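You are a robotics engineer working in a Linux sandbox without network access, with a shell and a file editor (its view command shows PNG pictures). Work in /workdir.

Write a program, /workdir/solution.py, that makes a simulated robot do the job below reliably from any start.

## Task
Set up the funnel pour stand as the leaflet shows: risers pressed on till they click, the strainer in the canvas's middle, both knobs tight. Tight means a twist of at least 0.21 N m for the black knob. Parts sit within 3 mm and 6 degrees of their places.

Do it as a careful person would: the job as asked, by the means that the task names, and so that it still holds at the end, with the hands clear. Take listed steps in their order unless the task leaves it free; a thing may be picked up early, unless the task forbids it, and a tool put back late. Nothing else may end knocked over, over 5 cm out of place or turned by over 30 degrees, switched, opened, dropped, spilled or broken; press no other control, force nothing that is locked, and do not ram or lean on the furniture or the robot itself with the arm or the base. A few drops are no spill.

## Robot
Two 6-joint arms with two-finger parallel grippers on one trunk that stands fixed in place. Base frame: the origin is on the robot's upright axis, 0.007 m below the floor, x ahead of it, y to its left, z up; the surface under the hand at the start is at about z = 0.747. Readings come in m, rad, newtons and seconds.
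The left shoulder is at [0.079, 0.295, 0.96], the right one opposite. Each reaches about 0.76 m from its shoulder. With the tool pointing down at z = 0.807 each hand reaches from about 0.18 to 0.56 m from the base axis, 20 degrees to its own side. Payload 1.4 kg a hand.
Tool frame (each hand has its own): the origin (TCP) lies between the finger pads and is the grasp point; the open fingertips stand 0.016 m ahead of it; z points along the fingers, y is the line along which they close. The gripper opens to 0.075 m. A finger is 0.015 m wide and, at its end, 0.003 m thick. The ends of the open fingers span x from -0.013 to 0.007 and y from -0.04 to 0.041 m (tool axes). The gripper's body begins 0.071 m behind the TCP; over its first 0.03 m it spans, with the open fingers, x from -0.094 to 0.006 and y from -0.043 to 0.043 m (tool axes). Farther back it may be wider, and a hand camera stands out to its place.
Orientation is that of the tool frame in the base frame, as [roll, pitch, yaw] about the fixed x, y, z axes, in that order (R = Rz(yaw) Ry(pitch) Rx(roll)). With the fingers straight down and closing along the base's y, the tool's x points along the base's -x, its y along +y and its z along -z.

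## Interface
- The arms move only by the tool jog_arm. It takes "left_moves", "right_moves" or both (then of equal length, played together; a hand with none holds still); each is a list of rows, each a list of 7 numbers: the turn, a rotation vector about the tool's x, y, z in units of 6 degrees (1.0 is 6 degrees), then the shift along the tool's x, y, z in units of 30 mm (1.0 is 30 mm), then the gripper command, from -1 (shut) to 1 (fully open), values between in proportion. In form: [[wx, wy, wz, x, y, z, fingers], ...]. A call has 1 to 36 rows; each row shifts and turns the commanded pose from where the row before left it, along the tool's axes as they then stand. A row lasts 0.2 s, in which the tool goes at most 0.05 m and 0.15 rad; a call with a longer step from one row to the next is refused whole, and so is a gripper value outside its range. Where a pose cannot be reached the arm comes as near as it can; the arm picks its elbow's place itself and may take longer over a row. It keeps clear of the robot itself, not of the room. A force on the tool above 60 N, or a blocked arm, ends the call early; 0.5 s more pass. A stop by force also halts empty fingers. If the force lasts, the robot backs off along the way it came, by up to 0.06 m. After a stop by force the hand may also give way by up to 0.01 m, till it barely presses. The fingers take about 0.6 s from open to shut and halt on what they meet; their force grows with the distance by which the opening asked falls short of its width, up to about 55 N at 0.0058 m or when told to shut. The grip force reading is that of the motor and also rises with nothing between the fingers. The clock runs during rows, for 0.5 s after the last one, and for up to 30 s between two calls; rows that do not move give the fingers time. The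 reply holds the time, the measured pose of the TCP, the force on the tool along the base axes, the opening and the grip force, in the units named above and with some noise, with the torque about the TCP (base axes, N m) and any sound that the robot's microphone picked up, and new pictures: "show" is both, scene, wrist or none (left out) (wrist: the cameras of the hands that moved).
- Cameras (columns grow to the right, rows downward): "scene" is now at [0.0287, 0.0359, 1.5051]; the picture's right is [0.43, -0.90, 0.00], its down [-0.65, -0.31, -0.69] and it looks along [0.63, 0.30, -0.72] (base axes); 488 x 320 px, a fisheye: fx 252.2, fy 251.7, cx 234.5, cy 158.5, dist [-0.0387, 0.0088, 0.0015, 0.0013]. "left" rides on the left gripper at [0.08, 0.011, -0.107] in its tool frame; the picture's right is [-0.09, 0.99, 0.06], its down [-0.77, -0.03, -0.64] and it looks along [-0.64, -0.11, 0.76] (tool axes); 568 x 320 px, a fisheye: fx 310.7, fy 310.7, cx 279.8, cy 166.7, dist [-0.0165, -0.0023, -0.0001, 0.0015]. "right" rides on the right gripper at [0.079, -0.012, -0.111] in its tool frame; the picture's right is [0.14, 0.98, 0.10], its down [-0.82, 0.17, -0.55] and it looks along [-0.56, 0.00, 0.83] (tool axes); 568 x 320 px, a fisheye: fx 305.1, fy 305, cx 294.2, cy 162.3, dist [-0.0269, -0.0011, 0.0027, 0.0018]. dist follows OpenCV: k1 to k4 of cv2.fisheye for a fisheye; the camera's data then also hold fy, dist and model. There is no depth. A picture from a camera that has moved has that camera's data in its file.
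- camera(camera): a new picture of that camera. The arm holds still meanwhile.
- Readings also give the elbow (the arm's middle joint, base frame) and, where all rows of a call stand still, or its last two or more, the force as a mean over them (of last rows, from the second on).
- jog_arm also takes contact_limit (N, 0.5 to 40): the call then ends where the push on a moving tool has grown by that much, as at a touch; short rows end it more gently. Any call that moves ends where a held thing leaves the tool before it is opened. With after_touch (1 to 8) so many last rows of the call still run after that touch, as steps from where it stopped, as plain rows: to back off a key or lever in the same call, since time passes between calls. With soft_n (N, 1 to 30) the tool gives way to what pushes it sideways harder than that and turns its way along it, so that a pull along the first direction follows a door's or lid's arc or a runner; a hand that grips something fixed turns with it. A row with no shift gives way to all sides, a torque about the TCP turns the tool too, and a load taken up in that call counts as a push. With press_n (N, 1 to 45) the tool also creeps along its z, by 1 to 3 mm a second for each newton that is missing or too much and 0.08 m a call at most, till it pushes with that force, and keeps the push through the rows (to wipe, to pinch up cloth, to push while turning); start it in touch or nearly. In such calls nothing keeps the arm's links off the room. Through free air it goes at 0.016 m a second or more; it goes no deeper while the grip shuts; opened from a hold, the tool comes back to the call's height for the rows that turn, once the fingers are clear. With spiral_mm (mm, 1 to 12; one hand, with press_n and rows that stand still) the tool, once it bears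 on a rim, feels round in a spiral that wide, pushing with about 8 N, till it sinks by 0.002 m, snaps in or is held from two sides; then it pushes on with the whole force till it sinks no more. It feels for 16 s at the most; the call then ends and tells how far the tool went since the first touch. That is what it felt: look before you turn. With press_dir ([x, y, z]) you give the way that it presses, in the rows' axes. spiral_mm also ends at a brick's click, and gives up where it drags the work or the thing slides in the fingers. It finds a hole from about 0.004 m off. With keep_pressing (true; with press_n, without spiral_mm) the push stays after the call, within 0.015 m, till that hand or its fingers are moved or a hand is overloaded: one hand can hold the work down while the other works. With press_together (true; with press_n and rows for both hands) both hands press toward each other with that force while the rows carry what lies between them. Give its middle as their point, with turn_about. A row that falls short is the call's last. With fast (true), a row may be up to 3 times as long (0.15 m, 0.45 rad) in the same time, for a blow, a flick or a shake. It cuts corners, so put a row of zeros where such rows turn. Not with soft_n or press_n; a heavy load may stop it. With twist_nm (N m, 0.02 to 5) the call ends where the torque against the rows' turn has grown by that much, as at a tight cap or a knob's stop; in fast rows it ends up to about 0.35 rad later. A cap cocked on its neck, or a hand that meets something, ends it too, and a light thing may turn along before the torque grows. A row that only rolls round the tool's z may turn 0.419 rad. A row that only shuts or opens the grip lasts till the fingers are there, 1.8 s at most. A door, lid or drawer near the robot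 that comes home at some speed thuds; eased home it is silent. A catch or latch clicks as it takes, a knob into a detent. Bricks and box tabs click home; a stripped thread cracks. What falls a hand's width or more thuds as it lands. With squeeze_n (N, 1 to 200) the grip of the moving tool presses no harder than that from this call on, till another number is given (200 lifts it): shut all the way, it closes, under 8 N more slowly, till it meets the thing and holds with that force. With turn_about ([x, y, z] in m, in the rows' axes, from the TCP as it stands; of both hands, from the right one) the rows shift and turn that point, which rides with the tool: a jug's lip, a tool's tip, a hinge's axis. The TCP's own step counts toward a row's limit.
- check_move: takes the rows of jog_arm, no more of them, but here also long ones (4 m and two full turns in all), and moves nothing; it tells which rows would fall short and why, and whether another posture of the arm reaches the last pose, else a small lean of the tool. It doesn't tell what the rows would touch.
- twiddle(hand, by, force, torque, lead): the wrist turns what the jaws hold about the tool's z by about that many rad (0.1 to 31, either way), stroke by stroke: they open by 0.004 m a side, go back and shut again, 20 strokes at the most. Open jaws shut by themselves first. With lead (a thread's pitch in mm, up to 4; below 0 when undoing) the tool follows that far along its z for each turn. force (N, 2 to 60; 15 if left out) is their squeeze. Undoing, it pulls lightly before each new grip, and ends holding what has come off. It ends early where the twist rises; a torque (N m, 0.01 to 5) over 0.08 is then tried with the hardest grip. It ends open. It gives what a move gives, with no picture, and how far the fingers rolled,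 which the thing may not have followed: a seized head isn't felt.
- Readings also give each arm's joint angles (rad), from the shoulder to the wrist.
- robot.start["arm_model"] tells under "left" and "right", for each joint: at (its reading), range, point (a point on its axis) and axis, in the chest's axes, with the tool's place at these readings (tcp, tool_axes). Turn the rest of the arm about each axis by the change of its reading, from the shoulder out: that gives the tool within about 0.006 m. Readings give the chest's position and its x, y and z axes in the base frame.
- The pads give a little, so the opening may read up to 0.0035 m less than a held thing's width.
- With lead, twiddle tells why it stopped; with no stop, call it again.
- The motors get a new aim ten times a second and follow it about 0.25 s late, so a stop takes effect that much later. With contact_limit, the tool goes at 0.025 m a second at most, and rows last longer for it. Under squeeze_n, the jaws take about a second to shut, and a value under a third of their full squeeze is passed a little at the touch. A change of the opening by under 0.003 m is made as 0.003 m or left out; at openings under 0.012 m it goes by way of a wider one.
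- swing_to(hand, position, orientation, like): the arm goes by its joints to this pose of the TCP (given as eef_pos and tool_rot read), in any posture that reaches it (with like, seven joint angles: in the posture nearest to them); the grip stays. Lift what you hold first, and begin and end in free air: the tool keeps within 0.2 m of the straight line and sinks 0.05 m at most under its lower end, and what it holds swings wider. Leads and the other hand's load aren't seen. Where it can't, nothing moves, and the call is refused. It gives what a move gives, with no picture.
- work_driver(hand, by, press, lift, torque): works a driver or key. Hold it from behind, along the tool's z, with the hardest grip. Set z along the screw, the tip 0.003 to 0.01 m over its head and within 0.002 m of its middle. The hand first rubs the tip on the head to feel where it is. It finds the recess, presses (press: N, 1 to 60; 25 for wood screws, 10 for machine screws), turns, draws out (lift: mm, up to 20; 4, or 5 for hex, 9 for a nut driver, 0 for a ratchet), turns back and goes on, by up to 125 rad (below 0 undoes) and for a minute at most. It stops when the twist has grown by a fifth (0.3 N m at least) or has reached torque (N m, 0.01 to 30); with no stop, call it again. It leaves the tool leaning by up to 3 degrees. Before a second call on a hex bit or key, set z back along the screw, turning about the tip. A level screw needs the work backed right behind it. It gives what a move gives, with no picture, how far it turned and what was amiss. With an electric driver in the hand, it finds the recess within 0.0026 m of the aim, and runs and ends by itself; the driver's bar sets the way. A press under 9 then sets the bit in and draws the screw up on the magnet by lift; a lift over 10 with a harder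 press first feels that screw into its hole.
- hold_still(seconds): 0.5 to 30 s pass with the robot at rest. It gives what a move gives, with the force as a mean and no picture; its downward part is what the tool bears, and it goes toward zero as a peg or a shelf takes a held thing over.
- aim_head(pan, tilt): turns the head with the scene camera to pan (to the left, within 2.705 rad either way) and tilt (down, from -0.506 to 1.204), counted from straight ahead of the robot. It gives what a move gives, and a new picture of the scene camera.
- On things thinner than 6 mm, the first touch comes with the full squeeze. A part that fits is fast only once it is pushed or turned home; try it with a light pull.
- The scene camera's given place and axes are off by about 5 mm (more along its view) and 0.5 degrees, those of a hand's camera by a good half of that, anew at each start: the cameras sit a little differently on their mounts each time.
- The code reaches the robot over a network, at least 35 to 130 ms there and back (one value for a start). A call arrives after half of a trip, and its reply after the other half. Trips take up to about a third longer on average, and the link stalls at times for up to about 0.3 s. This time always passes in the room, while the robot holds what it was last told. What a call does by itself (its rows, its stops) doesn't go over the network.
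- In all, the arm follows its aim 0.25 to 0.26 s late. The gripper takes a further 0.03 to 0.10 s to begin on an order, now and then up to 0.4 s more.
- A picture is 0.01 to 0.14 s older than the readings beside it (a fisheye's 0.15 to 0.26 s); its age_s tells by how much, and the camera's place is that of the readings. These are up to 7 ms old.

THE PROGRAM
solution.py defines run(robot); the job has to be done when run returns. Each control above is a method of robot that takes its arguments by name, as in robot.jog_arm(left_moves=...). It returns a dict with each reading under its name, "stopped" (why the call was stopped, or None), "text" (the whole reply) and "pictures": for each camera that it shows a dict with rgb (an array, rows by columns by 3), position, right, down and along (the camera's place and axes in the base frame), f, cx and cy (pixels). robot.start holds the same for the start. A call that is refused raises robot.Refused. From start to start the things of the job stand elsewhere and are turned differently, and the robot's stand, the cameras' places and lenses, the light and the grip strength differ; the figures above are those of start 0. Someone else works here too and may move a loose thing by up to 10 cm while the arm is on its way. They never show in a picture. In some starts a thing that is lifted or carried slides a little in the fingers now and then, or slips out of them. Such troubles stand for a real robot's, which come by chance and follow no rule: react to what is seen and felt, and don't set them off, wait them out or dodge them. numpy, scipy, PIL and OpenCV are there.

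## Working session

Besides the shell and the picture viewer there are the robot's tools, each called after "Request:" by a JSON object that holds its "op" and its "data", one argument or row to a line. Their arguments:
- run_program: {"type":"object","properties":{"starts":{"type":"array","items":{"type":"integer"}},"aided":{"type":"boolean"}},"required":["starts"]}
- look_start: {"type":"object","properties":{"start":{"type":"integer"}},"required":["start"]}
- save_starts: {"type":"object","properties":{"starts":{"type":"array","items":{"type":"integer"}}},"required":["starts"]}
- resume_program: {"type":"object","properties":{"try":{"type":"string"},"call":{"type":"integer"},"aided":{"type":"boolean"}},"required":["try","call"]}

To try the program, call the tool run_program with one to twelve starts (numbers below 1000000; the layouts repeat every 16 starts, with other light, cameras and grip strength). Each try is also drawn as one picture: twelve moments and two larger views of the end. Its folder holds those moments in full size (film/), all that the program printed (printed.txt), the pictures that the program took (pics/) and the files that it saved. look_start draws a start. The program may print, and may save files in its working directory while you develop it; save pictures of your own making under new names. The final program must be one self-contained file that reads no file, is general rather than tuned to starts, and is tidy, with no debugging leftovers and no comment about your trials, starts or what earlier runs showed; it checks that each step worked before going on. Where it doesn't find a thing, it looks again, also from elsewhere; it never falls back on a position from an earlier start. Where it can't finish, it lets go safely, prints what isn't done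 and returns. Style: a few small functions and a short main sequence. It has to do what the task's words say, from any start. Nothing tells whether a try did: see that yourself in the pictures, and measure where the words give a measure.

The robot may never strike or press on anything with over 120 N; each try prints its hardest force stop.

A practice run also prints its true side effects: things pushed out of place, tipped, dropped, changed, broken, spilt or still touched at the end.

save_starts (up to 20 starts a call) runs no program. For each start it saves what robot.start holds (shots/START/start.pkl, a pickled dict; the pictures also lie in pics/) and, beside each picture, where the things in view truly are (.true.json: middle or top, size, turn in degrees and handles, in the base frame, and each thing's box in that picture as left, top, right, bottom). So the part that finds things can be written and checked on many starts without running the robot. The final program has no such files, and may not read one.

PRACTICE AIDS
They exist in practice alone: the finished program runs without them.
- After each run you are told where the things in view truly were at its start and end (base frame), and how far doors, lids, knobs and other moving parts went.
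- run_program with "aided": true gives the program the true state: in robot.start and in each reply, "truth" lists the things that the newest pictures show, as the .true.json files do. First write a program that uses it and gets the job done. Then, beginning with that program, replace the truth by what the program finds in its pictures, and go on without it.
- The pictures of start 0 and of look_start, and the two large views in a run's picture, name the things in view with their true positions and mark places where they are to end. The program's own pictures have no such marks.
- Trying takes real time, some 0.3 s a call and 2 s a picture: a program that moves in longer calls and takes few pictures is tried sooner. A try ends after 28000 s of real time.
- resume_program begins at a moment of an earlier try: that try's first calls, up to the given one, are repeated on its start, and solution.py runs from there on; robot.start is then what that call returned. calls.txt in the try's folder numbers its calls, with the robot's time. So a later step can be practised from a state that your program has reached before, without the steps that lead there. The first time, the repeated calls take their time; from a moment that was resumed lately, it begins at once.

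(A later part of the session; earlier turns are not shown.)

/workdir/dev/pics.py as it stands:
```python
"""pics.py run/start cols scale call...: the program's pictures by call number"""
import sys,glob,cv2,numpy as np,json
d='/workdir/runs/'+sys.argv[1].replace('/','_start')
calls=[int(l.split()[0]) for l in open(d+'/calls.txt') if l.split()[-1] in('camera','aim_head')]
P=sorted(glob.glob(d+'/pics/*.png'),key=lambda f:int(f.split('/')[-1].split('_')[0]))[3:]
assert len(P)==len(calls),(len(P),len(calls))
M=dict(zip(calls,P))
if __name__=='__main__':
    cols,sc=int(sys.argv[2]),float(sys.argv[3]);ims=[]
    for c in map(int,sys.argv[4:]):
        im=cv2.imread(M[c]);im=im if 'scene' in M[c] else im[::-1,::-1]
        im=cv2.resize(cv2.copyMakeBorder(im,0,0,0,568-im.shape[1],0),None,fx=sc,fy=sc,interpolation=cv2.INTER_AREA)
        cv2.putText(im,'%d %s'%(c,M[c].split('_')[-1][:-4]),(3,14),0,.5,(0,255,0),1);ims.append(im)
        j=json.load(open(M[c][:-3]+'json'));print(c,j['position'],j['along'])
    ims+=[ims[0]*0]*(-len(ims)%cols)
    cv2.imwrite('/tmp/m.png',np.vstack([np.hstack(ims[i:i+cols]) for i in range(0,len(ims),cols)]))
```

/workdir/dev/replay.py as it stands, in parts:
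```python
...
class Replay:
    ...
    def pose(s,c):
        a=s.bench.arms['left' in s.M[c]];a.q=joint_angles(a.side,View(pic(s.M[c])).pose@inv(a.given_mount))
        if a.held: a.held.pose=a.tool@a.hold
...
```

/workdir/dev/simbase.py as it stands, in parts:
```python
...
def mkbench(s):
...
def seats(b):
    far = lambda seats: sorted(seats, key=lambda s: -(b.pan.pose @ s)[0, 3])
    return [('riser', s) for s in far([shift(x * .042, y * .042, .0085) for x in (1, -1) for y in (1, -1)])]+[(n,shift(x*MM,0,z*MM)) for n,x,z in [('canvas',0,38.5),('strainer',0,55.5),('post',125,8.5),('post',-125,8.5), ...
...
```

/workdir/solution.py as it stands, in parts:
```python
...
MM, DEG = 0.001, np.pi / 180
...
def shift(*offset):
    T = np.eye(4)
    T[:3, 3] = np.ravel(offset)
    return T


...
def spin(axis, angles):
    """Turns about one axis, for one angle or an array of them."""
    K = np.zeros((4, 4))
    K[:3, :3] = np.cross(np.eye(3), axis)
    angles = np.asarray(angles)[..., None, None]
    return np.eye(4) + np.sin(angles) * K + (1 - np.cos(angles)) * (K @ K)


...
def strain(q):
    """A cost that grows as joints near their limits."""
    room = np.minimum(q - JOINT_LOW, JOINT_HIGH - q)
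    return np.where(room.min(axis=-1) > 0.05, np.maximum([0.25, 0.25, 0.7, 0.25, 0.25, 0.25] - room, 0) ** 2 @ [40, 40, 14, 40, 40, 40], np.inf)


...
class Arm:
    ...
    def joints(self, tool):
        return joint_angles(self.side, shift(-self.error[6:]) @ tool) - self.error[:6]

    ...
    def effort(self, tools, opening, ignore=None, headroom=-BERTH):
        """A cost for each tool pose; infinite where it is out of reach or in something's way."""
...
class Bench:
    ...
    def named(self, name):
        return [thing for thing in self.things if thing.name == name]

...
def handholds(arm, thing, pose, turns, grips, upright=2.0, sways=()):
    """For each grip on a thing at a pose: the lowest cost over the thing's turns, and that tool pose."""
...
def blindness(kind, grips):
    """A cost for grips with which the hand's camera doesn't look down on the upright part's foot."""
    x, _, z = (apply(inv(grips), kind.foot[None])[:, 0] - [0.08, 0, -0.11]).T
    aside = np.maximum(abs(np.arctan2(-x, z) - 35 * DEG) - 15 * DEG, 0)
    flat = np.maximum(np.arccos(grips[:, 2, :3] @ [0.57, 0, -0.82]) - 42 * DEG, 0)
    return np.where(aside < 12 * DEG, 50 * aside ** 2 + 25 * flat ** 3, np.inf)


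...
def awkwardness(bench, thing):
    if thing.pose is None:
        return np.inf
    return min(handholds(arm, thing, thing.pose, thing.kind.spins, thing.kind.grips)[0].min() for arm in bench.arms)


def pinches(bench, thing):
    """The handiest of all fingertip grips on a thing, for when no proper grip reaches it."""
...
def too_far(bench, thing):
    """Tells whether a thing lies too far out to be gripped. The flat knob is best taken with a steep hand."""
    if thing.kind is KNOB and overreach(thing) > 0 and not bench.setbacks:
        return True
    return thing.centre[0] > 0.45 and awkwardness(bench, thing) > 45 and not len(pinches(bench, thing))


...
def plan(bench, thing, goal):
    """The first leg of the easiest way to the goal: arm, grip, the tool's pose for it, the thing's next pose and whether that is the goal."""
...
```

View /tmp/m.png

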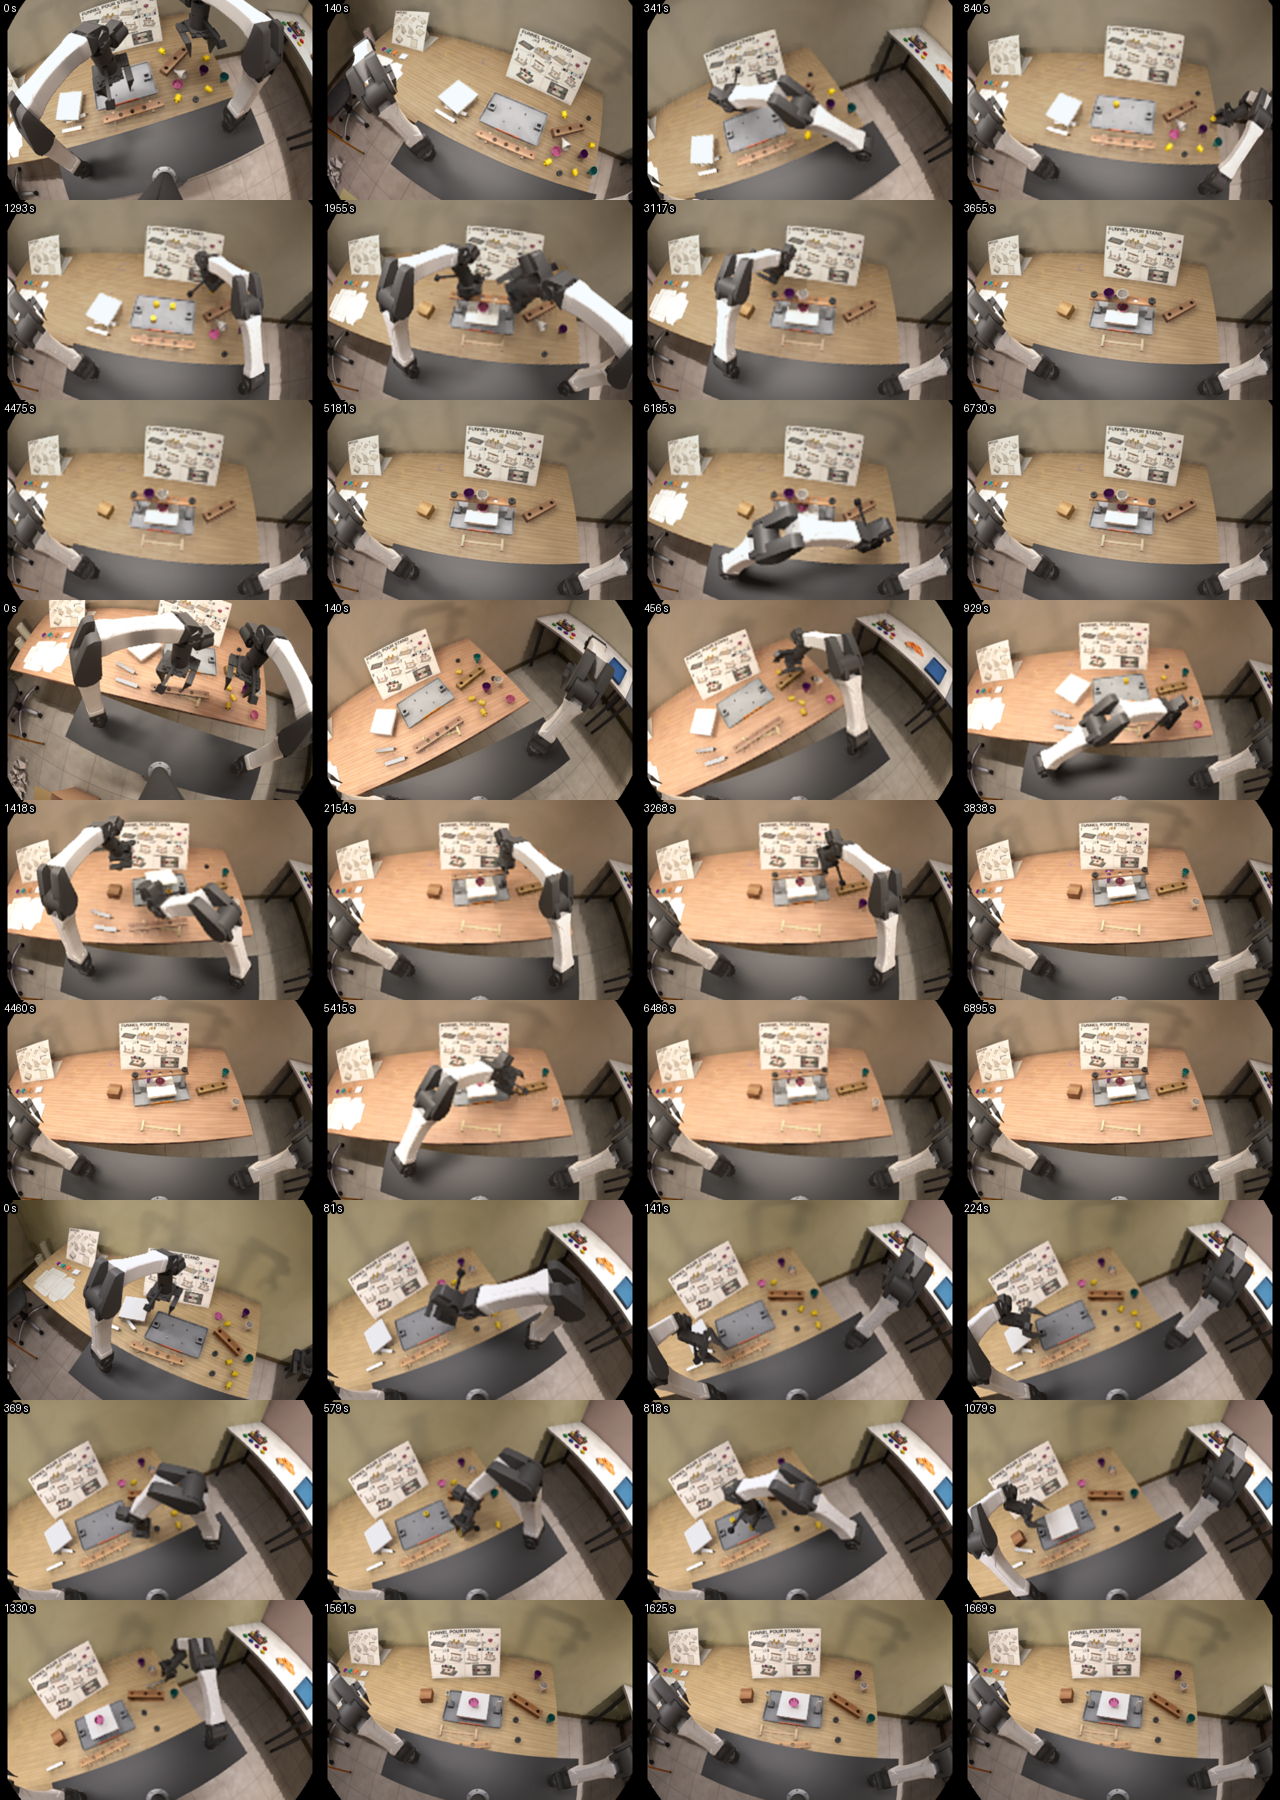

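```bash
cd /workdir && python3 dev/pics.py 084/235 4 0.7 838 841 846 849 861 869 872 875 && cp /tmp/m.png /tmp/a.png && python3 dev/pics.py 084/231 4 0.7 1193 1196 1199 1219 1222 1225 1233 1241 && cp /tmp/m.png /tmp/b.png && python3 dev/pics.py 084/234 4 0.7 1850 1851 1888 1889 1999 2000 2025 2026 2030 2035 2041 2044 2052 2055 2058 2067 >/dev/null && python3 - <<'E'
import cv2,numpy as np,glob
cv2.imwrite('/tmp/m2.png',np.vstack([cv2.imread('/tmp/%s.png'%n) for n in 'abm']))
for s,lo,hi in (227,330,700),(234,1700,1850):
    d=f'runs/084_start{s}'
    L=[l.split() for l in open(d+'/calls.txt')]
    calls=[int(l[0]) for l in L if l[-1] in('camera','aim_head')];T={int(l[0]):l[1] for l in L if l[0].isdigit()}
    P=sorted(glob.glob(d+'/pics/*.png'),key=lambda f:int(f.split('/')[-1].split('_')[0]))[3:]
    print(s,' '.join('%d%s@%s'%(c,p.split('_')[-1][0],T[c][:-2]) for c,p in zip(calls,P) if lo<=c<=hi))
E
sed -n '848,882p' runs/084_start235/calls.txt | awk '{printf "%s:%s:%s ", $1,$2,$4}'; echo; sed -n '1198,1232p' runs/084_start231/calls.txt | awk '{printf "%s:%s:%s ", $1,$2,$4}'; echo; sed -n 1011,1032p solution.py; sed -n 1122,1318p solution.py | grep -v '^$' | awk '/^def refit/{s=1} /^def rake/{s=0} !s'
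```

```text
838 [0.4377, 0.2956, 1.0241] [-0.3005, -0.1247, -0.9456]
841 [0.3292, 0.219, 1.0188] [-0.3179, -0.0455, -0.947]
846 [0.2787, -0.0559, 0.8707] [-0.113, 0.8692, -0.4813]
849 [0.2861, -0.0549, 0.8543] [-0.119, 0.8728, -0.4735]
861 [0.2838, -0.0434, 0.8691] [-0.1196, 0.8676, -0.4826]
869 [0.0243, 0.0137, 1.4898] [0.5315, 0.1034, -0.8407]
872 [0.1807, 0.1548, 1.1579] [0.4043, 0.1227, -0.9063]
875 [0.2021, 0.2659, 0.9985] [0.104, -0.3595, -0.9273]
1193 [0.594, -0.3539, 1.033] [0.2679, 0.0178, -0.9633]
1196 [0.5534, -0.3385, 0.8365] [0.9279, -0.3245, -0.1835]
1199 [0.5544, -0.3422, 0.8193] [0.9262, -0.311, -0.213]
1219 [0.0252, -0.007, 1.4897] [0.5366, -0.0529, -0.8422]
1222 [0.5833, -0.3501, 1.027] [0.25, 0.0189, -0.9681]
1225 [0.4838, -0.2838, 1.0006] [0.5956, -0.4134, -0.6888]
1233 [0.5238, -0.4245, 1.0292] [0.3352, 0.3748, -0.8644]
1241 [0.5252, -0.4231, 1.0297] [0.3381, 0.3719, -0.8646]
227 348l@741 353r@761 356r@764 370s@786 373r@792 376r@799 379r@810 382r@813 392r@826 395r@840 409r@859 412r@863 415r@866 428r@884 433l@897 434r@898 440l@905 441r@905 480r@964 483r@975 486r@978 501r@998 504r@1010 518r@1031 521r@1046 524r@1049 538r@1069 541r@1081 555r@1100 558r@1104 561r@1108 567r@1115 572l@1129 573r@1129 576l@1132 577r@1133 613r@1188 616r@1200 619r@1202 629r@1216 632r@1228 646r@1247 649r@1262 652r@1264 663r@1279 666r@1293 681r@1315 684r@1319 687r@1322 693r@1330 698l@1342 699r@1343
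234 1725r@3329 1728r@3337 1731r@3340 1737r@3349 1740r@3360 1754r@3382 1759l@3396 1762l@3399 1771l@3413 1776r@3426 1777l@3429 1779r@3432 1780l@3434 1795r@3455 1796l@3457 1798r@3459 1799l@3461 1811r@3478 1812l@3479 1814r@3481 1815l@3483 1833r@3508 1834l@3508 1836r@3511 1837l@3512 1850r@3530
848:1528.9:jog_arm 849:1529.0:camera 850:1530.4:jog_arm 851:1531.8:jog_arm 852:1533.1:jog_arm 853:1534.5:jog_arm 854:1535.9:jog_arm 855:1537.2:jog_arm 856:1538.6:jog_arm 857:1540.0:jog_arm 858:1541.4:jog_arm 859:1543.0:jog_arm 860:1545.0:jog_arm 861:1545.1:camera 862:1547.8:jog_arm 863:1548.6:swing_to 864:1549.4:swing_to 865:1550.5:jog_arm 866:1552.3:jog_arm 867:1558.4:jog_arm 868:1559.1:swing_to 869:1560.7:aim_head 870:1565.2:jog_arm 871:1565.9:swing_to 872:1566.0:camera 873:1571.4:jog_arm 874:1572.1:swing_to 875:1572.2:camera 876:1573.3:swing_to 877:1575.1:jog_arm 878:1578.5:jog_arm 879:1579.3:swing_to 880:1580.4:aim_head 881:1585.1:jog_arm 882:1585.9:swing_to 
1198:2158.5:jog_arm 1199:2158.6:camera 1200:2160.1:jog_arm 1201:2161.5:jog_arm 1202:2163.2:jog_arm 1203:2164.7:jog_arm 1204:2166.2:jog_arm 1205:2167.7:jog_arm 1206:2169.2:jog_arm 1207:2170.6:jog_arm 1208:2172.1:jog_arm 1209:2173.6:jog_arm 1210:2175.1:jog_arm 1211:2176.6:jog_arm 1212:2178.0:jog_arm 1213:2180.7:jog_arm 1214:2181.5:swing_to 1215:2182.7:jog_arm 1216:2184.8:jog_arm 1217:2190.2:jog_arm 1218:2191.1:swing_to 1219:2192.2:aim_head 1220:2199.4:jog_arm 1221:2200.3:swing_to 1222:2200.4:camera 1223:2208.9:jog_arm 1224:2209.8:swing_to 1225:2209.9:camera 1226:2212.0:swing_to 1227:2214.1:jog_arm 1228:2218.1:jog_arm 1229:2219.0:swing_to 1230:2220.1:aim_head 1231:2226.4:jog_arm 1232:2227.3:swing_to 
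def hunt(bench, thing, choice):
    """Looks the table and the stand over with the hands' cameras, in patches that overlap, and takes what is most like the thing."""
    last, best = bench.pan.centre if thing.pose is None else thing.centre, 0.0
    patches = [(np.array([x, bench.pan.centre[1] + y, bench.table]), 0.17) for x in (0.32, 0.48, 0.64) for y in (-0.42, -0.22, 0, 0.28)]
    for spot, span in sorted([*patches, (bench.pan.centre, 0.1)], key=lambda patch: norm(patch[0] - last)):
        score, pose = bench.search(bench.look_at(spot, 0.32, choice), thing, spot, (span, span))
        if score > best:
            best, thing.pose = max((best, thing.pose), (score - 0.05 * (norm(pose[:3, 3] - last) > 0.15), pose), key=lambda found: found[0])
        if best > SURE:
            break


def locate(bench, thing, rounds=3, sure=SURE):
    """Finds a loose thing from close by; where it is gone, looks for it all over. Tells whether it is found."""
    for attempt in range(rounds):
        if attempt or thing.pose is None:
            hunt(bench, thing, max(attempt - 1, 0))
        for choice in range(3):
            before = thing.centre
            view = bench.look_at(before, 0.23 + 0.4 * thing.kind.shape.radius, choice)
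            review(bench, view, thing)
            score, pose = bench.search(view, thing, before, (0.025, 0.025))
# ---------------------------------------------------------------- choosing how to hold and pass a part
BACK, LIFT = 0.04, 0.04
PASS_COST = 6.0
PINCHES = np.concatenate([spin(Z, yaw * DEG) @ grips([(0, 0, 4)], np.arange(-60, 61, 2.5), depth, (0, -15, 15))
                          for yaw in range(0, 360, 10) for depth in (11, 14)])
RAKES = np.array([spin(Z, yaw * DEG) @ spin(Y, tilt * DEG) @ DOWN @ spin(Z, roll * DEG) @ shift(-0.016 * Z)
                  for yaw in range(-16, 17, 4) for tilt in range(-70, -20, 2) for roll in range(-90, 91, 10)])
SIGHT_LINE = np.linspace((0.06, 0, -0.11), (0.016, 0, -0.022), 5)  # from the camera to a part, as the hand comes near
def handholds(arm, thing, pose, turns, grips, upright=2.0, sways=()):
    """For each grip on a thing at a pose: the lowest cost over the thing's turns, and that tool pose."""
    tools = pose @ turns[:, None] @ grips
    cost = upright * (1 + tools[..., 2, 2]) + 8 * tools[..., 2, 1] ** 2 + 40 * (1 - turns[:, None, 2, 2])
    cost[(tools[..., 2, 2] > 0.01) | (tools[..., 2, :] @ [-0.04, 0, -0.08, 1] < arm.bench.table + 0.03)] = np.inf
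    opening = np.broadcast_to(np.minimum(thing.kind.width(grips) + thing.kind.spare, OPEN), cost.shape)
    swayed = [pose @ (turns @ sway)[:, None] @ grips for sway in sways]
    for moved in tools, tools @ shift(-BACK * Z), shift(LIFT * Z) @ tools, *swayed:
        fine = np.isfinite(cost)
        cost[fine] += arm.effort(moved[fine], opening[fine], thing) * (1 if moved is tools else 0.4)
    fine = np.isfinite(cost)
    cost[fine] += (6 + 3 * arm.bench.setbacks) * (distance(arm.bench.cover(thing), apply(tools[fine], SIGHT_LINE), 0.01).min(axis=1) < 5 * MM)
    return cost.min(axis=0), tools[cost.argmin(axis=0), np.arange(len(grips))]
def blindness(kind, grips):
    """A cost for grips with which the hand's camera doesn't look down on the upright part's foot."""
    x, _, z = (apply(inv(grips), kind.foot[None])[:, 0] - [0.08, 0, -0.11]).T
    aside = np.maximum(abs(np.arctan2(-x, z) - 35 * DEG) - 15 * DEG, 0)
    flat = np.maximum(np.arccos(grips[:, 2, :3] @ [0.57, 0, -0.82]) - 42 * DEG, 0)
    return np.where(aside < 12 * DEG, 50 * aside ** 2 + 25 * flat ** 3, np.inf)
def misuse(kind, grips):
    """Costs of grips for fitting a part and for setting it down. A knob is screwed on by its flats, but these cling to a slanting pad."""
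    by_flats = kind.width(grips) < 0.031
    return (np.where(by_flats, 0, np.inf), 15 * (by_flats & (grips[:, 2, 0] < -0.57))) if kind is KNOB else (0, 0)
def awkwardness(bench, thing):
    if thing.pose is None:
        return np.inf
    return min(handholds(arm, thing, thing.pose, thing.kind.spins, thing.kind.grips)[0].min() for arm in bench.arms)
def pinches(bench, thing):
    """The handiest of all fingertip grips on a thing, for when no proper grip reaches it."""
    places = apply(thing.pose, np.outer([0.012, 0.065, 0.115], Z)) if thing.kind is POST else [thing.centre]
    tips = np.concatenate([inv(thing.pose) @ shift(place) @ PINCHES for place in places])
    tips = tips[thing.kind.width(tips) < thing.kind.width(tips).min() + 0.012]
    cost = np.minimum(*(handholds(arm, thing, thing.pose, UPRIGHT[None], tips)[0] for arm in bench.arms))
    return tips[np.argsort(cost)[:min(5, (cost < 35).sum())]]
def overreach(thing):
    """By how much a thing lies beyond where a steep hand gets to."""
    return norm(abs(thing.centre[:2]) - [0.06, 0.3]) - 0.665
def too_far(bench, thing):
    """Tells whether a thing lies too far out to be gripped. The flat knob is best taken with a steep hand."""
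    if thing.kind is KNOB and overreach(thing) > 0 and not bench.setbacks:
        return True
    return thing.centre[0] > 0.45 and awkwardness(bench, thing) > 45 and not len(pinches(bench, thing))
def free_spots(bench, thing):
    """Resting poses for a thing on clear parts of the table, well apart."""
    shape, spots = thing.kind.shape, np.insert(bench.top, 2, bench.table + 0.01, axis=1)
    worth = distance(bench.obstacles(thing), spots, shape.radius + 0.05) - 0.1 * abs(spots[:, 0] - 0.4) - 0.03 * abs(spots[:, 1])
    ways = [spin(Z, yaw * DEG) @ rest for rest in thing.kind.steady for yaw in range(0, 30 if rest is UPRIGHT else 360, 30)]
    poses = []
    for _ in range(12):
        spot = spots[worth.argmax()] - 0.01 * Z
        worth[norm(spots - spot, axis=1) < 0.07] = -np.inf
        poses += [shift(spot) @ way for way in ways]
    poses = np.reshape(poses, (-1, 4, 4))
    return poses[distance(bench.obstacles(thing), apply(poses, shape.points[::5]), 0.02).min(axis=1) > 0.016]
def plan(bench, thing, goal):
    """The first leg of the easiest way to the goal: arm, grip, the tool's pose for it, the thing's next pose and whether that is the goal."""
    def both(poses, turns, **options):
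        found = [handholds(arm, thing, pose, turns, grips, **options) for pose in poses for arm in bench.arms]
        return [np.reshape(x, (len(poses), 2, *x[0].shape)) for x in zip(*found)]
    kind, holder = thing.kind, bench.holder
    extra = [inv(holder.hold)] if holder else pinches(bench, thing) if thing.badly_held else []
    off_trestle = kind is BRIDGE and thing.pose[2, 3] < bench.table + 7 * MM
    grips = np.array([*(shift(3.5 * MM * off_trestle * Z) @ kind.grips), *extra])
    (take,), (grasps,) = both(thing.pose[None], kind.spins)
    take += bench.setbacks * np.random.default_rng(bench.setbacks).random(take.shape)  # a retry takes another grip
    if holder:
        take[:], take[bench.arms.index(holder), norm((grips - grips[-1]) * [1, 1, 1, 15], axis=(1, 2)) < 0.07] = np.inf, 0
    put, tools = both(goal[None], kind.spins, upright=60.0 if kind is RISER else 2.0, sways=kind.sways)
    unfit, clinging = misuse(kind, grips)
    put += blindness(kind, grips) + unfit
    if thing.badly_held and len(kind.steady):
        put[..., len(kind.grips):] = np.inf
    spots = free_spots(bench, thing)
    if (take + put).min() > take.min() + put.min() + PASS_COST and len(spots):
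        retake, (drop, drop_tools) = both(spots, kind.spins)[0], both(spots, kind.drops)
        retake[..., len(kind.grips):] = np.inf
        tools = np.concatenate([tools, drop_tools])
        for _ in range(3):
            onward = (retake + put.min(axis=0)).min(axis=(1, 2), keepdims=True)
            put = np.concatenate([put[:1], drop + clinging + onward + PASS_COST])
    spot, arm, grip = np.unravel_index((take + put).argmin(), put.shape)
    if not np.isfinite((take + put).min()):
        raise Trouble("no hand can bring the %s to its place" % thing.name)
    return bench.arms[arm], grips[grip], grasps[arm, grip], tools[spot, arm, grip] @ inv(grips[grip]), spot == 0
# ---------------------------------------------------------------- taking, carrying and letting go
TOO_LOW, TOO_WIDE = 8 * MM, 15 * MM  # a part that sinks so far below its seat, or so far beside it, has missed it
STANDING = [0.01, 0.01, 0.004, 0.008, 0.008, 0.03]  # how far the stand may differ from where it was last seen
def rake(bench, thing):
    """Draws a thing that no grip reaches nearer, with the shut fingertips laid over its far edge."""
    def drawn(tools):
        tips = tools @ shift(0.016 * Z)
        tips[..., :3, :3] = turn(0.15 * np.cross(Z, out))[:3, :3] @ tips[..., :3, :3]
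        return shift(-stroke * out) @ tips @ shift(-0.016 * Z)
    arm, half = bench.arms[int(thing.centre[1] > 0)], thing.kind.shape.half
    out, stroke = arm.outward(thing.centre), np.clip(overreach(thing) + 0.025, 0.03, 0.045)
    reaches = np.concatenate([frame(out, np.cross(Z, out), Z, k * half[0] * out + 0.8 * half[2] * Z) @ RAKES for k in (1.5, 1.1, 0.5)])
    tools = shift(thing.centre) @ reaches
    stops = tools, shift(0.03 * Z) @ tools, drawn(tools), shift(LIFT * Z) @ drawn(tools)
    cost = np.repeat([0, 5, 15], len(RAKES)) + 5 * tools[:, 2, 2] + sum(arm.effort(T, 0, thing) for T in stops)
    best = reaches[cost.argmin()]
    if not np.isfinite(cost.min()):
        raise Trouble("no hand reaches the %s" % thing.name)
    arm.opening = 0.03
    bench.use(arm).travel(arm.joints(shift(thing.centre + 0.03 * Z) @ best), thing)
    refit(arm, thing, 40)
    arm.grip(0, 10)
    arm.settle(shift(thing.centre + 0.012 * Z) @ best, 2 * NEAR)
    arm.touch(shift(thing.centre) @ best, half[2])
    arm.move(drawn(arm.tool), 0.006)
    arm.move(shift(LIFT * Z) @ arm.tool)
    thing.pose = shift((0.01 - stroke) * out) @ thing.pose
```

View /tmp/m2.png

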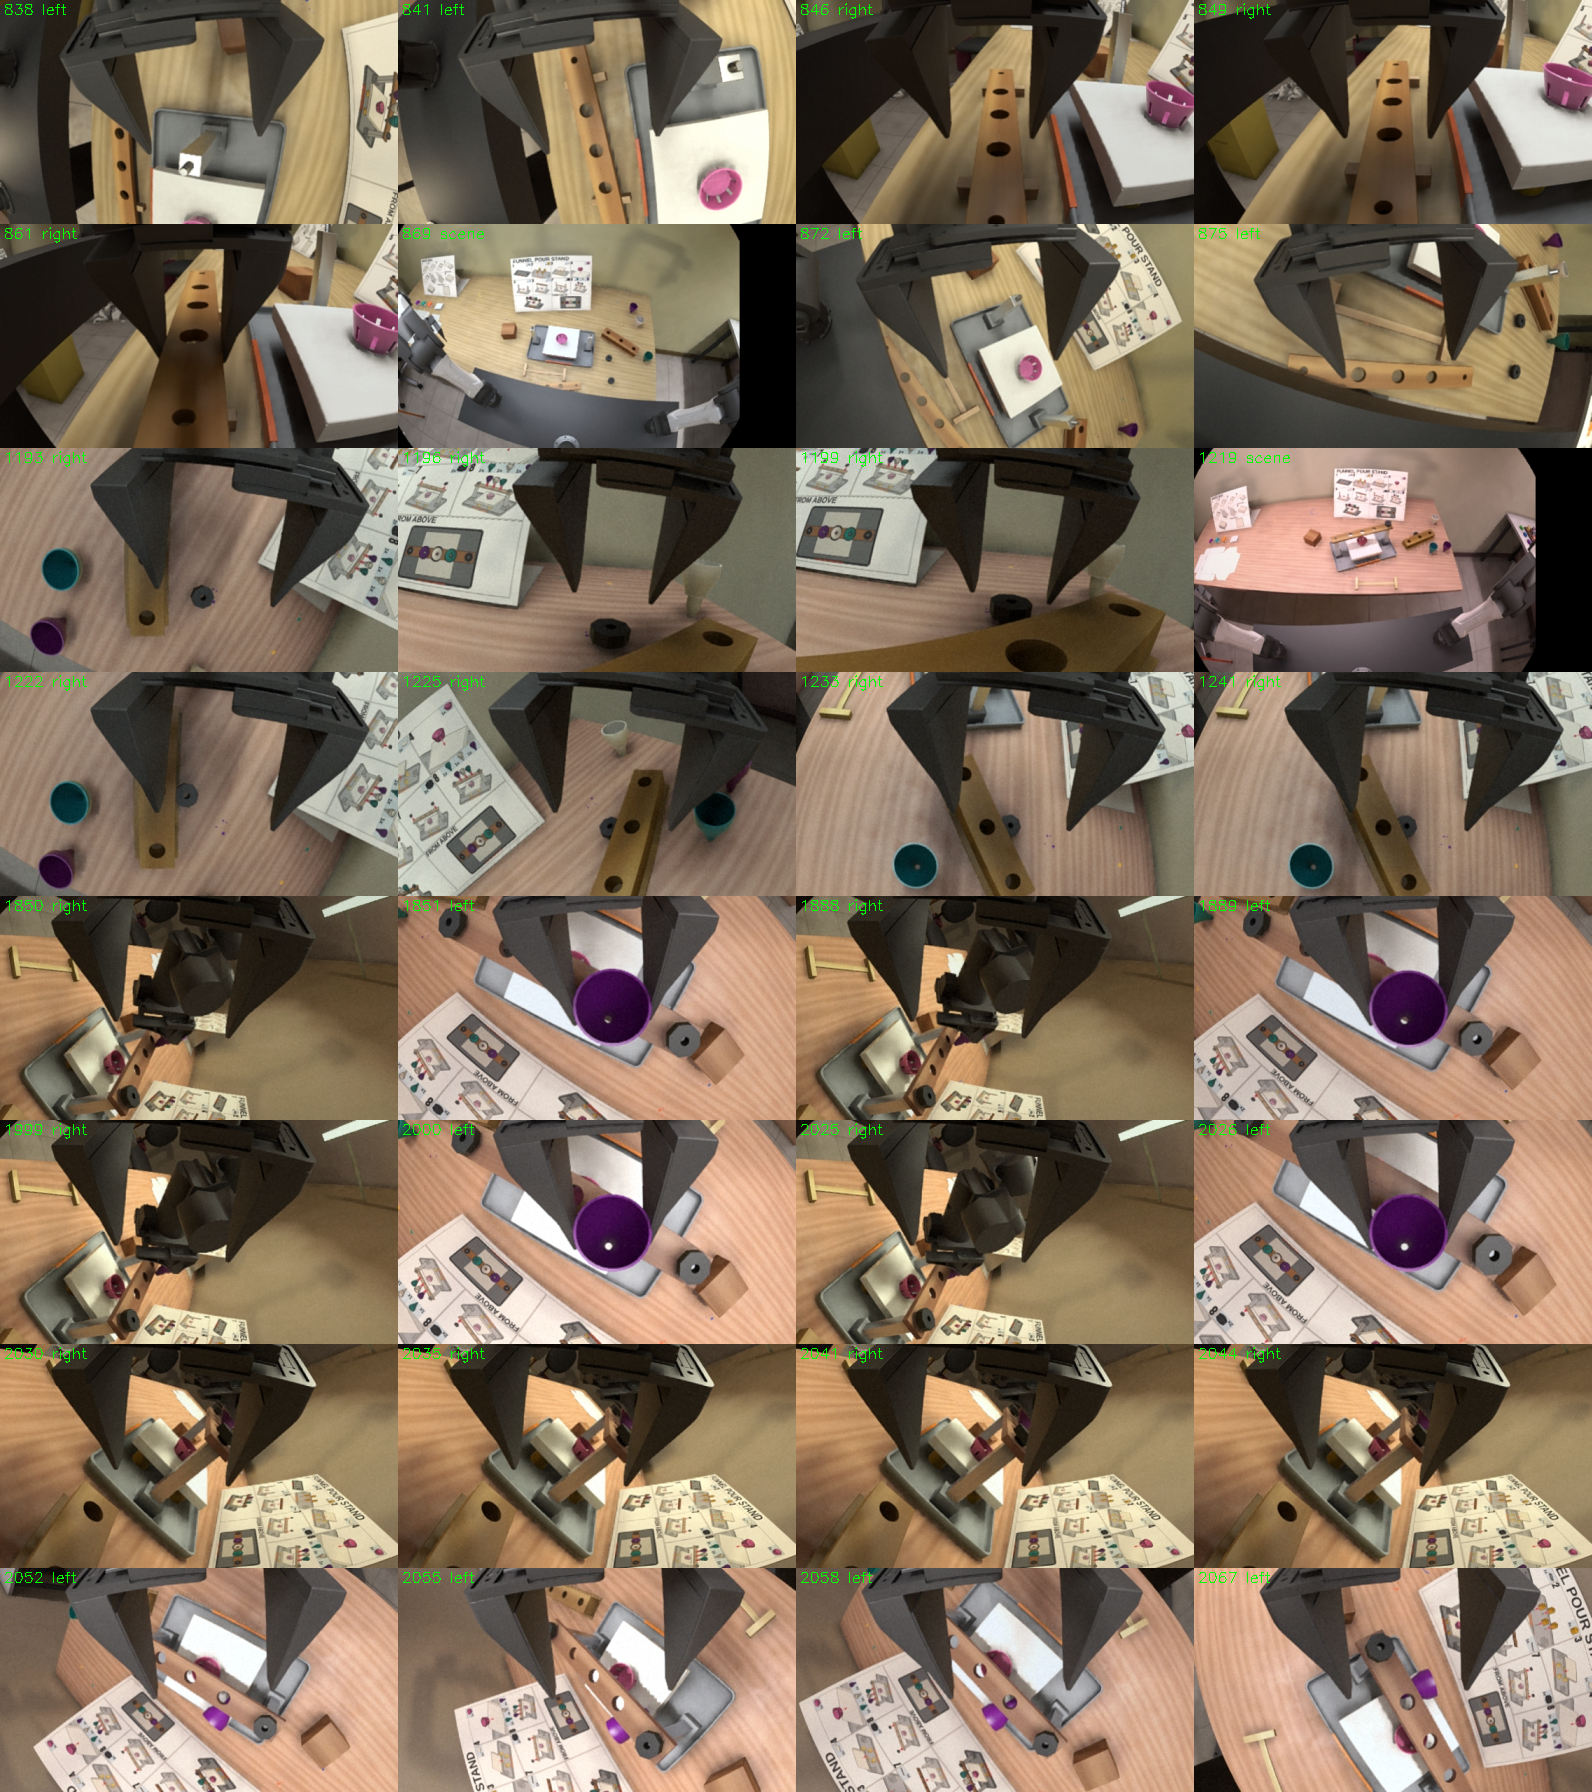

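```bash
cd /workdir && cat > /tmp/t.py <<'E'
exec(open('/workdir/dev/simbase.py').read())
def upto(s,name,k=0):
    b=mkbench(s)
    for n,seat in seats(b):
        if n==name:
            if not k: return b,[t for t in b.named(n) if not t.placed][0],seat
            k-=1
        t=[t for t in b.named(n) if not t.placed][0];t.pose=b.pan.pose@seat;t.placed=True
def case(s):
    if s==11: b,t,seat=upto(11,'bridge');t.pose=shift(.189,.128,b.table)@spin(Z,104*DEG)
    else: b,t,seat=upto(7,'knob',1);t.pose=shift(.638,-.37,b.table)@spin(Z,-105*DEG)
    for a in b.arms: a.q=a.parked
    b.setbacks=1;return b,t,seat
if sys.argv[1:]:
  for s in 11,7:
    b,t,seat=case(s);kind=t.kind
    print(s,'awk',awkwardness(b,t),'pinches',len(pinches(b,t)),'table',b.table)
    G=shift(3.5*MM*(s==11)*Z)@kind.grips
    for a in b.arms:
        print(a.name,'take',handholds(a,t,t.pose,kind.spins,G)[0])
        print('  put',handholds(a,t,b.pan.pose@seat,kind.spins,G,sways=kind.sways)[0]+blindness(kind,G))
        if s==11:
          for sp in kind.spins:
            T=t.pose@sp@G;q=a.joints(T);print('  strain',strain(q));print('  effort',a.effort(T,.06,t));print('  low',((T[:,2]@[-.04,0,-.08,1]-b.table)*1000).round())
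    t.badly_held=awkwardness(b,t)>20
    try: print(too_far(b,t),plan(b,t,b.pan.pose@seat)[::4])
    except Trouble as e: print(e)
  print(b.named('funnel stand')[0].pose if b.named('funnel stand') else [x.name for x in b.things])
E
timeout 40 python3 /tmp/t.py go & python3 dev/pics.py 084/227 5 0.55 392 395 409 412 480 483 486 501 504 518 521 524 538 541 555 558 613 616 619 629 632 646 649 652 663 >/dev/null; grep -h "tap.*funnel\|feel.*funnel" runs/07[56]*/log.txt runs/083*/log.txt | head -3 | cut -c1-200; grep -n "log(" src/h_steps.py | head -5;  sed -n 1032,1042p solution.py; grep -n "^class Failure" -A8 solution.py; wait
```

```text
19:        log("tapped", np.multiply(offset, 1000), off_seat(arm, seat) * 1000, rel(arm.held))
37:    log("nub", height * 1000, arm.width, rel(arm.held))
57:            log("push", force, off_seat(arm, seat) * 1000, arm.reply[arm.name + "_wrist_force"], arm.width)
73:            log("hooked", rel(arm.held), arm.width, gap(arm.tool, goal)[:3] * 1000, gap(P, STATE.get('P', UPRIGHT))[:2] * 1000)
78:    log("down", rel(arm.held))
            score, pose = bench.search(view, thing, before, (0.025, 0.025))
            if score < SURE:
                score, pose = max((score, pose), bench.search(view, thing, before, (0.12, 0.12)), key=lambda found: found[0])
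            confirmed = choice and score > FOUND - 0.04 and norm(apply(pose, thing.kind.shape.centre) - before) < 6 * MM
            if score > FOUND or confirmed:
                thing.pose = pose
                if norm(thing.centre - before) < 0.035 and (score > sure - 0.03 * choice or attempt or confirmed and thing.kind is FUNNEL):
                    return True
            elif choice:
                break
    thing.pose = None
607:class Failure(Exception):
608-    """The job can't be finished."""
609-
610-
611-class Trouble(Failure):
612-    """A step didn't work; the part's job starts over from a fresh look."""
613-
614-
615-class Arm:
11 awk inf pinches 0 table 0.731
right take [inf inf inf inf inf inf inf inf inf inf inf inf inf inf inf inf inf inf inf inf inf inf inf inf inf inf inf]
  put [7.77 4.31 2.47 1.73 1.93  inf  inf  inf  inf  inf  inf 2.82 2.04 1.89 2.03 2.85 4.48  inf  inf 3.35 2.52 2.33 2.41 5.37  inf  inf  inf]
  strain [0.   0.   0.   0.   0.   0.   0.   0.   0.   0.31  inf 0.   0.   0.   0.   0.   0.   0.   0.   0.   0.   0.   0.   0.   0.   0.   0.  ]
  effort [inf inf inf inf inf inf inf inf inf inf inf inf inf inf inf inf inf inf inf inf inf inf inf inf inf inf inf]
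  low [102. 106. 108. 109. 108. 105. 100.  95.  87.  78.  68. 107. 107. 106. 103. 107. 107. 106. 103. 104. 105. 104. 101. 104. 105. 104. 101.]
  strain [inf inf inf inf inf inf inf inf inf inf inf inf inf inf inf inf inf inf inf inf inf inf inf inf inf inf inf]
  effort [inf inf inf inf inf inf inf inf inf inf inf inf inf inf inf inf inf inf inf inf inf inf inf inf inf inf inf]
  low [102. 106. 108. 109. 108. 105. 100.  95.  87.  78.  68. 107. 107. 106. 103. 107. 107. 106. 103. 104. 105. 104. 101. 104. 105. 104. 101.]
left take [inf inf inf inf inf inf inf inf inf inf inf inf inf inf inf inf inf inf inf inf inf inf inf inf inf inf inf]
  put [7.77 4.31 2.47 1.73 1.61 1.74 1.8  1.74 1.79 2.42  inf 2.82 2.04 1.9  2.17 2.82 2.04 1.89 2.   3.47 2.92 3.27  inf 3.35 2.52 2.33 2.41]
  strain [inf inf inf inf inf inf inf inf inf inf inf inf inf inf inf inf inf inf inf inf inf inf inf inf inf inf inf]
  effort [inf inf inf inf inf inf inf inf inf inf inf inf inf inf inf inf inf inf inf inf inf inf inf inf inf inf inf]
  low [102. 106. 108. 109. 108. 105. 100.  95.  87.  78.  68. 107. 107. 106. 103. 107. 107. 106. 103. 104. 105. 104. 101. 104. 105. 104. 101.]
  strain [ inf  inf  inf  inf 4.25 2.72 1.49 0.61 0.11 0.   0.   5.12 3.89 2.69 1.62  inf  inf 5.66 3.69 3.69 2.74 1.82 1.02  inf  inf  inf 4.09]
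  effort [inf inf inf inf inf inf inf inf inf inf inf inf inf inf inf inf inf inf inf inf inf inf inf inf inf inf inf]
  low [102. 106. 108. 109. 108. 105. 100.  95.  87.  78.  68. 107. 107. 106. 103. 107. 107. 106. 103. 104. 105. 104. 101. 104. 105. 104. 101.]
no hand can bring the bridge to its place
7 awk inf pinches 0 table 0.74
right take [inf inf inf inf inf inf inf inf inf inf inf inf inf inf inf inf inf inf inf]
  put [30.66 21.04 13.73  8.38  6.46   inf   inf   inf   inf   inf   inf   inf   inf   inf   inf   inf   inf   inf  9.96]
left take [inf inf inf inf inf inf inf inf inf inf inf inf inf inf inf inf inf inf inf]
  put [30.62 20.95 13.62  8.26  4.54  2.34   inf   inf   inf   inf   inf   inf   inf   inf   inf   inf  4.12  6.13  9.7 ]
no hand can bring the knob to its place
[[-0.37 -0.93 -0.    0.61]
 [ 0.93 -0.37  0.   -0.38]
 [-0.   -0.    1.    0.74]
 [ 0.    0.    0.    1.  ]]
```

View /tmp/m.png

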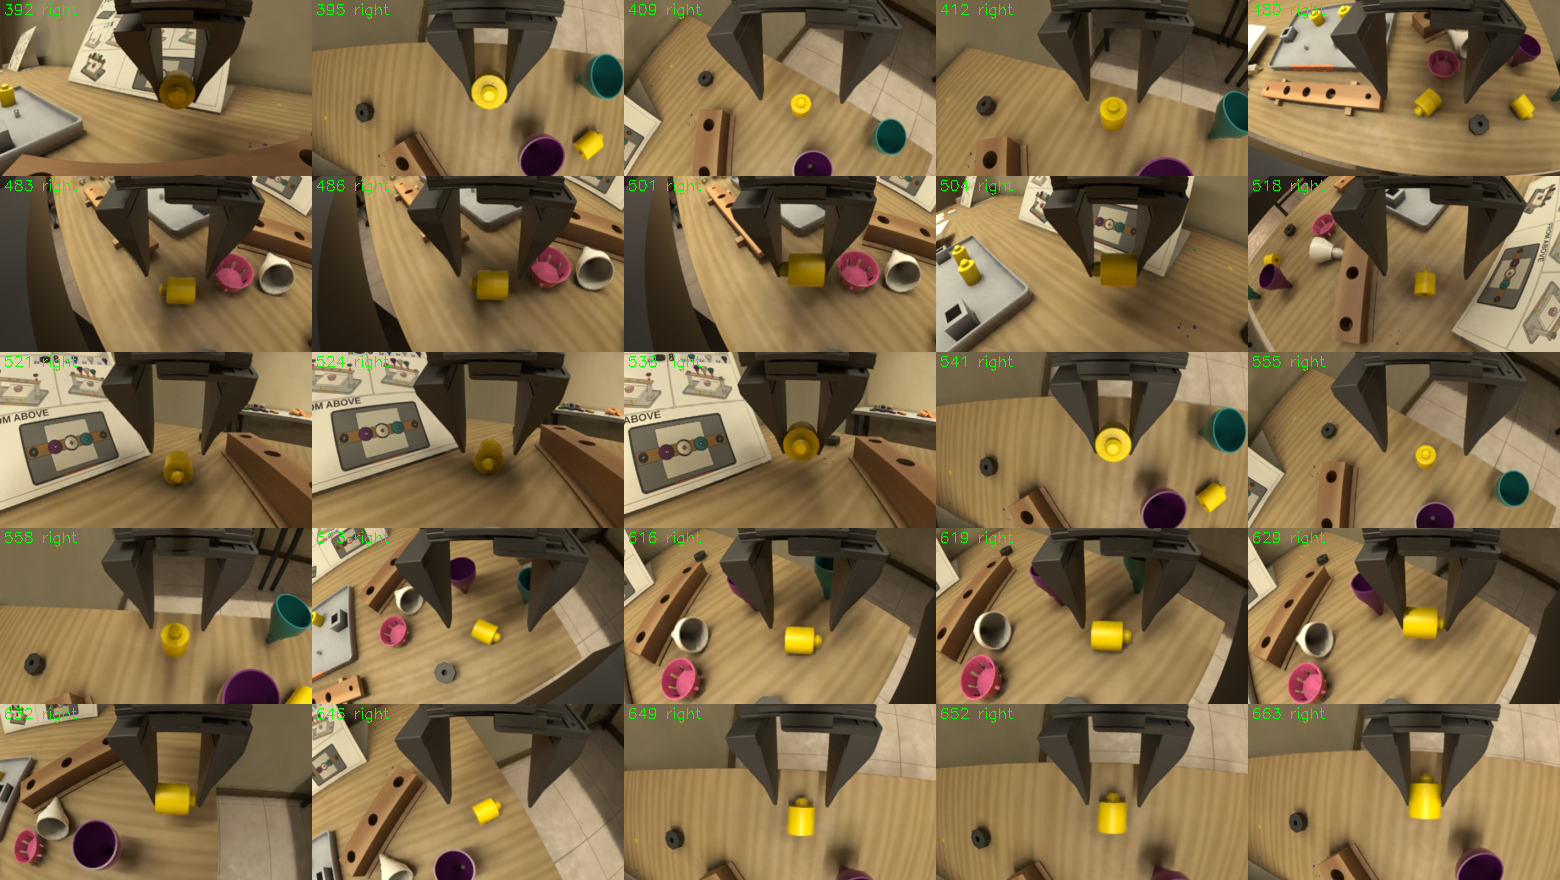

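```bash
cd /workdir && ls && ls src dev && wc -l solution.py && cmp solution.py /tmp/final_v4.py
```

```text
dev
pics
runs
shots
solution.py
src
start0
dev:
L.sh
R.sh
S.py
a5.py
a6.py
armdata.pkl
armdata2.pkl
armdata2.py
armfit.py
armfit2.py
armfit3.py
base0.py
bl.py
blk.py
build.sh
cal.pkl
caldata.py
calfit.py
canv.py
carry.py
check.py
clear.py
crops.py
cv.py
data.py
decoy.py
det.py
det0.pkl
det1.pkl
det10.pkl
det11.pkl
det12.pkl
det13.pkl
det14.pkl
det15.pkl
det2.pkl
det3.pkl
det4.pkl
det5.pkl
det6.pkl
det7.pkl
det8.pkl
det9.pkl
dl.py
e1.py
e10.py
e11.py
e12.py
e13.py
e14.py
e15.py
e16.py
e17.py
e18.py
e19.py
e2.py
e3.py
e4.py
e5.py
e6.py
e7.py
e8.py
e9.py
ed.py
elb.py
elb2.py
er.py
far.py
far2.py
far3.py
fh.py
fin.py
fitfinger.py
fitpan.py
fitpan2.py
fitparts.py
full.py
fun.py
hook.py
hyst.py
jq.py
l3.py
late.py
leads.py
lowview.py
meet.py
mid.py
mkx.py
mont.py
moved.py
pan.py
par.sh
pics.py
plotsteps.py
rd.py
reach.py
rel.py
replay.py
rt.py
sb.sh
scenes.pkl
selfc.py
selfc2.py
short.py
show.py
sim.py
sim1.py
simbase.py
stk.py
strip.py
strip_subs.py
stud.py
swaydata.py
swaydata2.py
swayeval.py
t3.py
t4.py
t5.py
t6.py
tail.py
tight.py
top.py
tp.py
tr.py
turn.py
unsnap.py
vz.py
why.py

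src:
a_geom.py
b_view.py
c_models.py
d_arm.py
e_bench.py
f_plan.py
g_hands.py
h_steps.py
i_main.py
1825 solution.py
```

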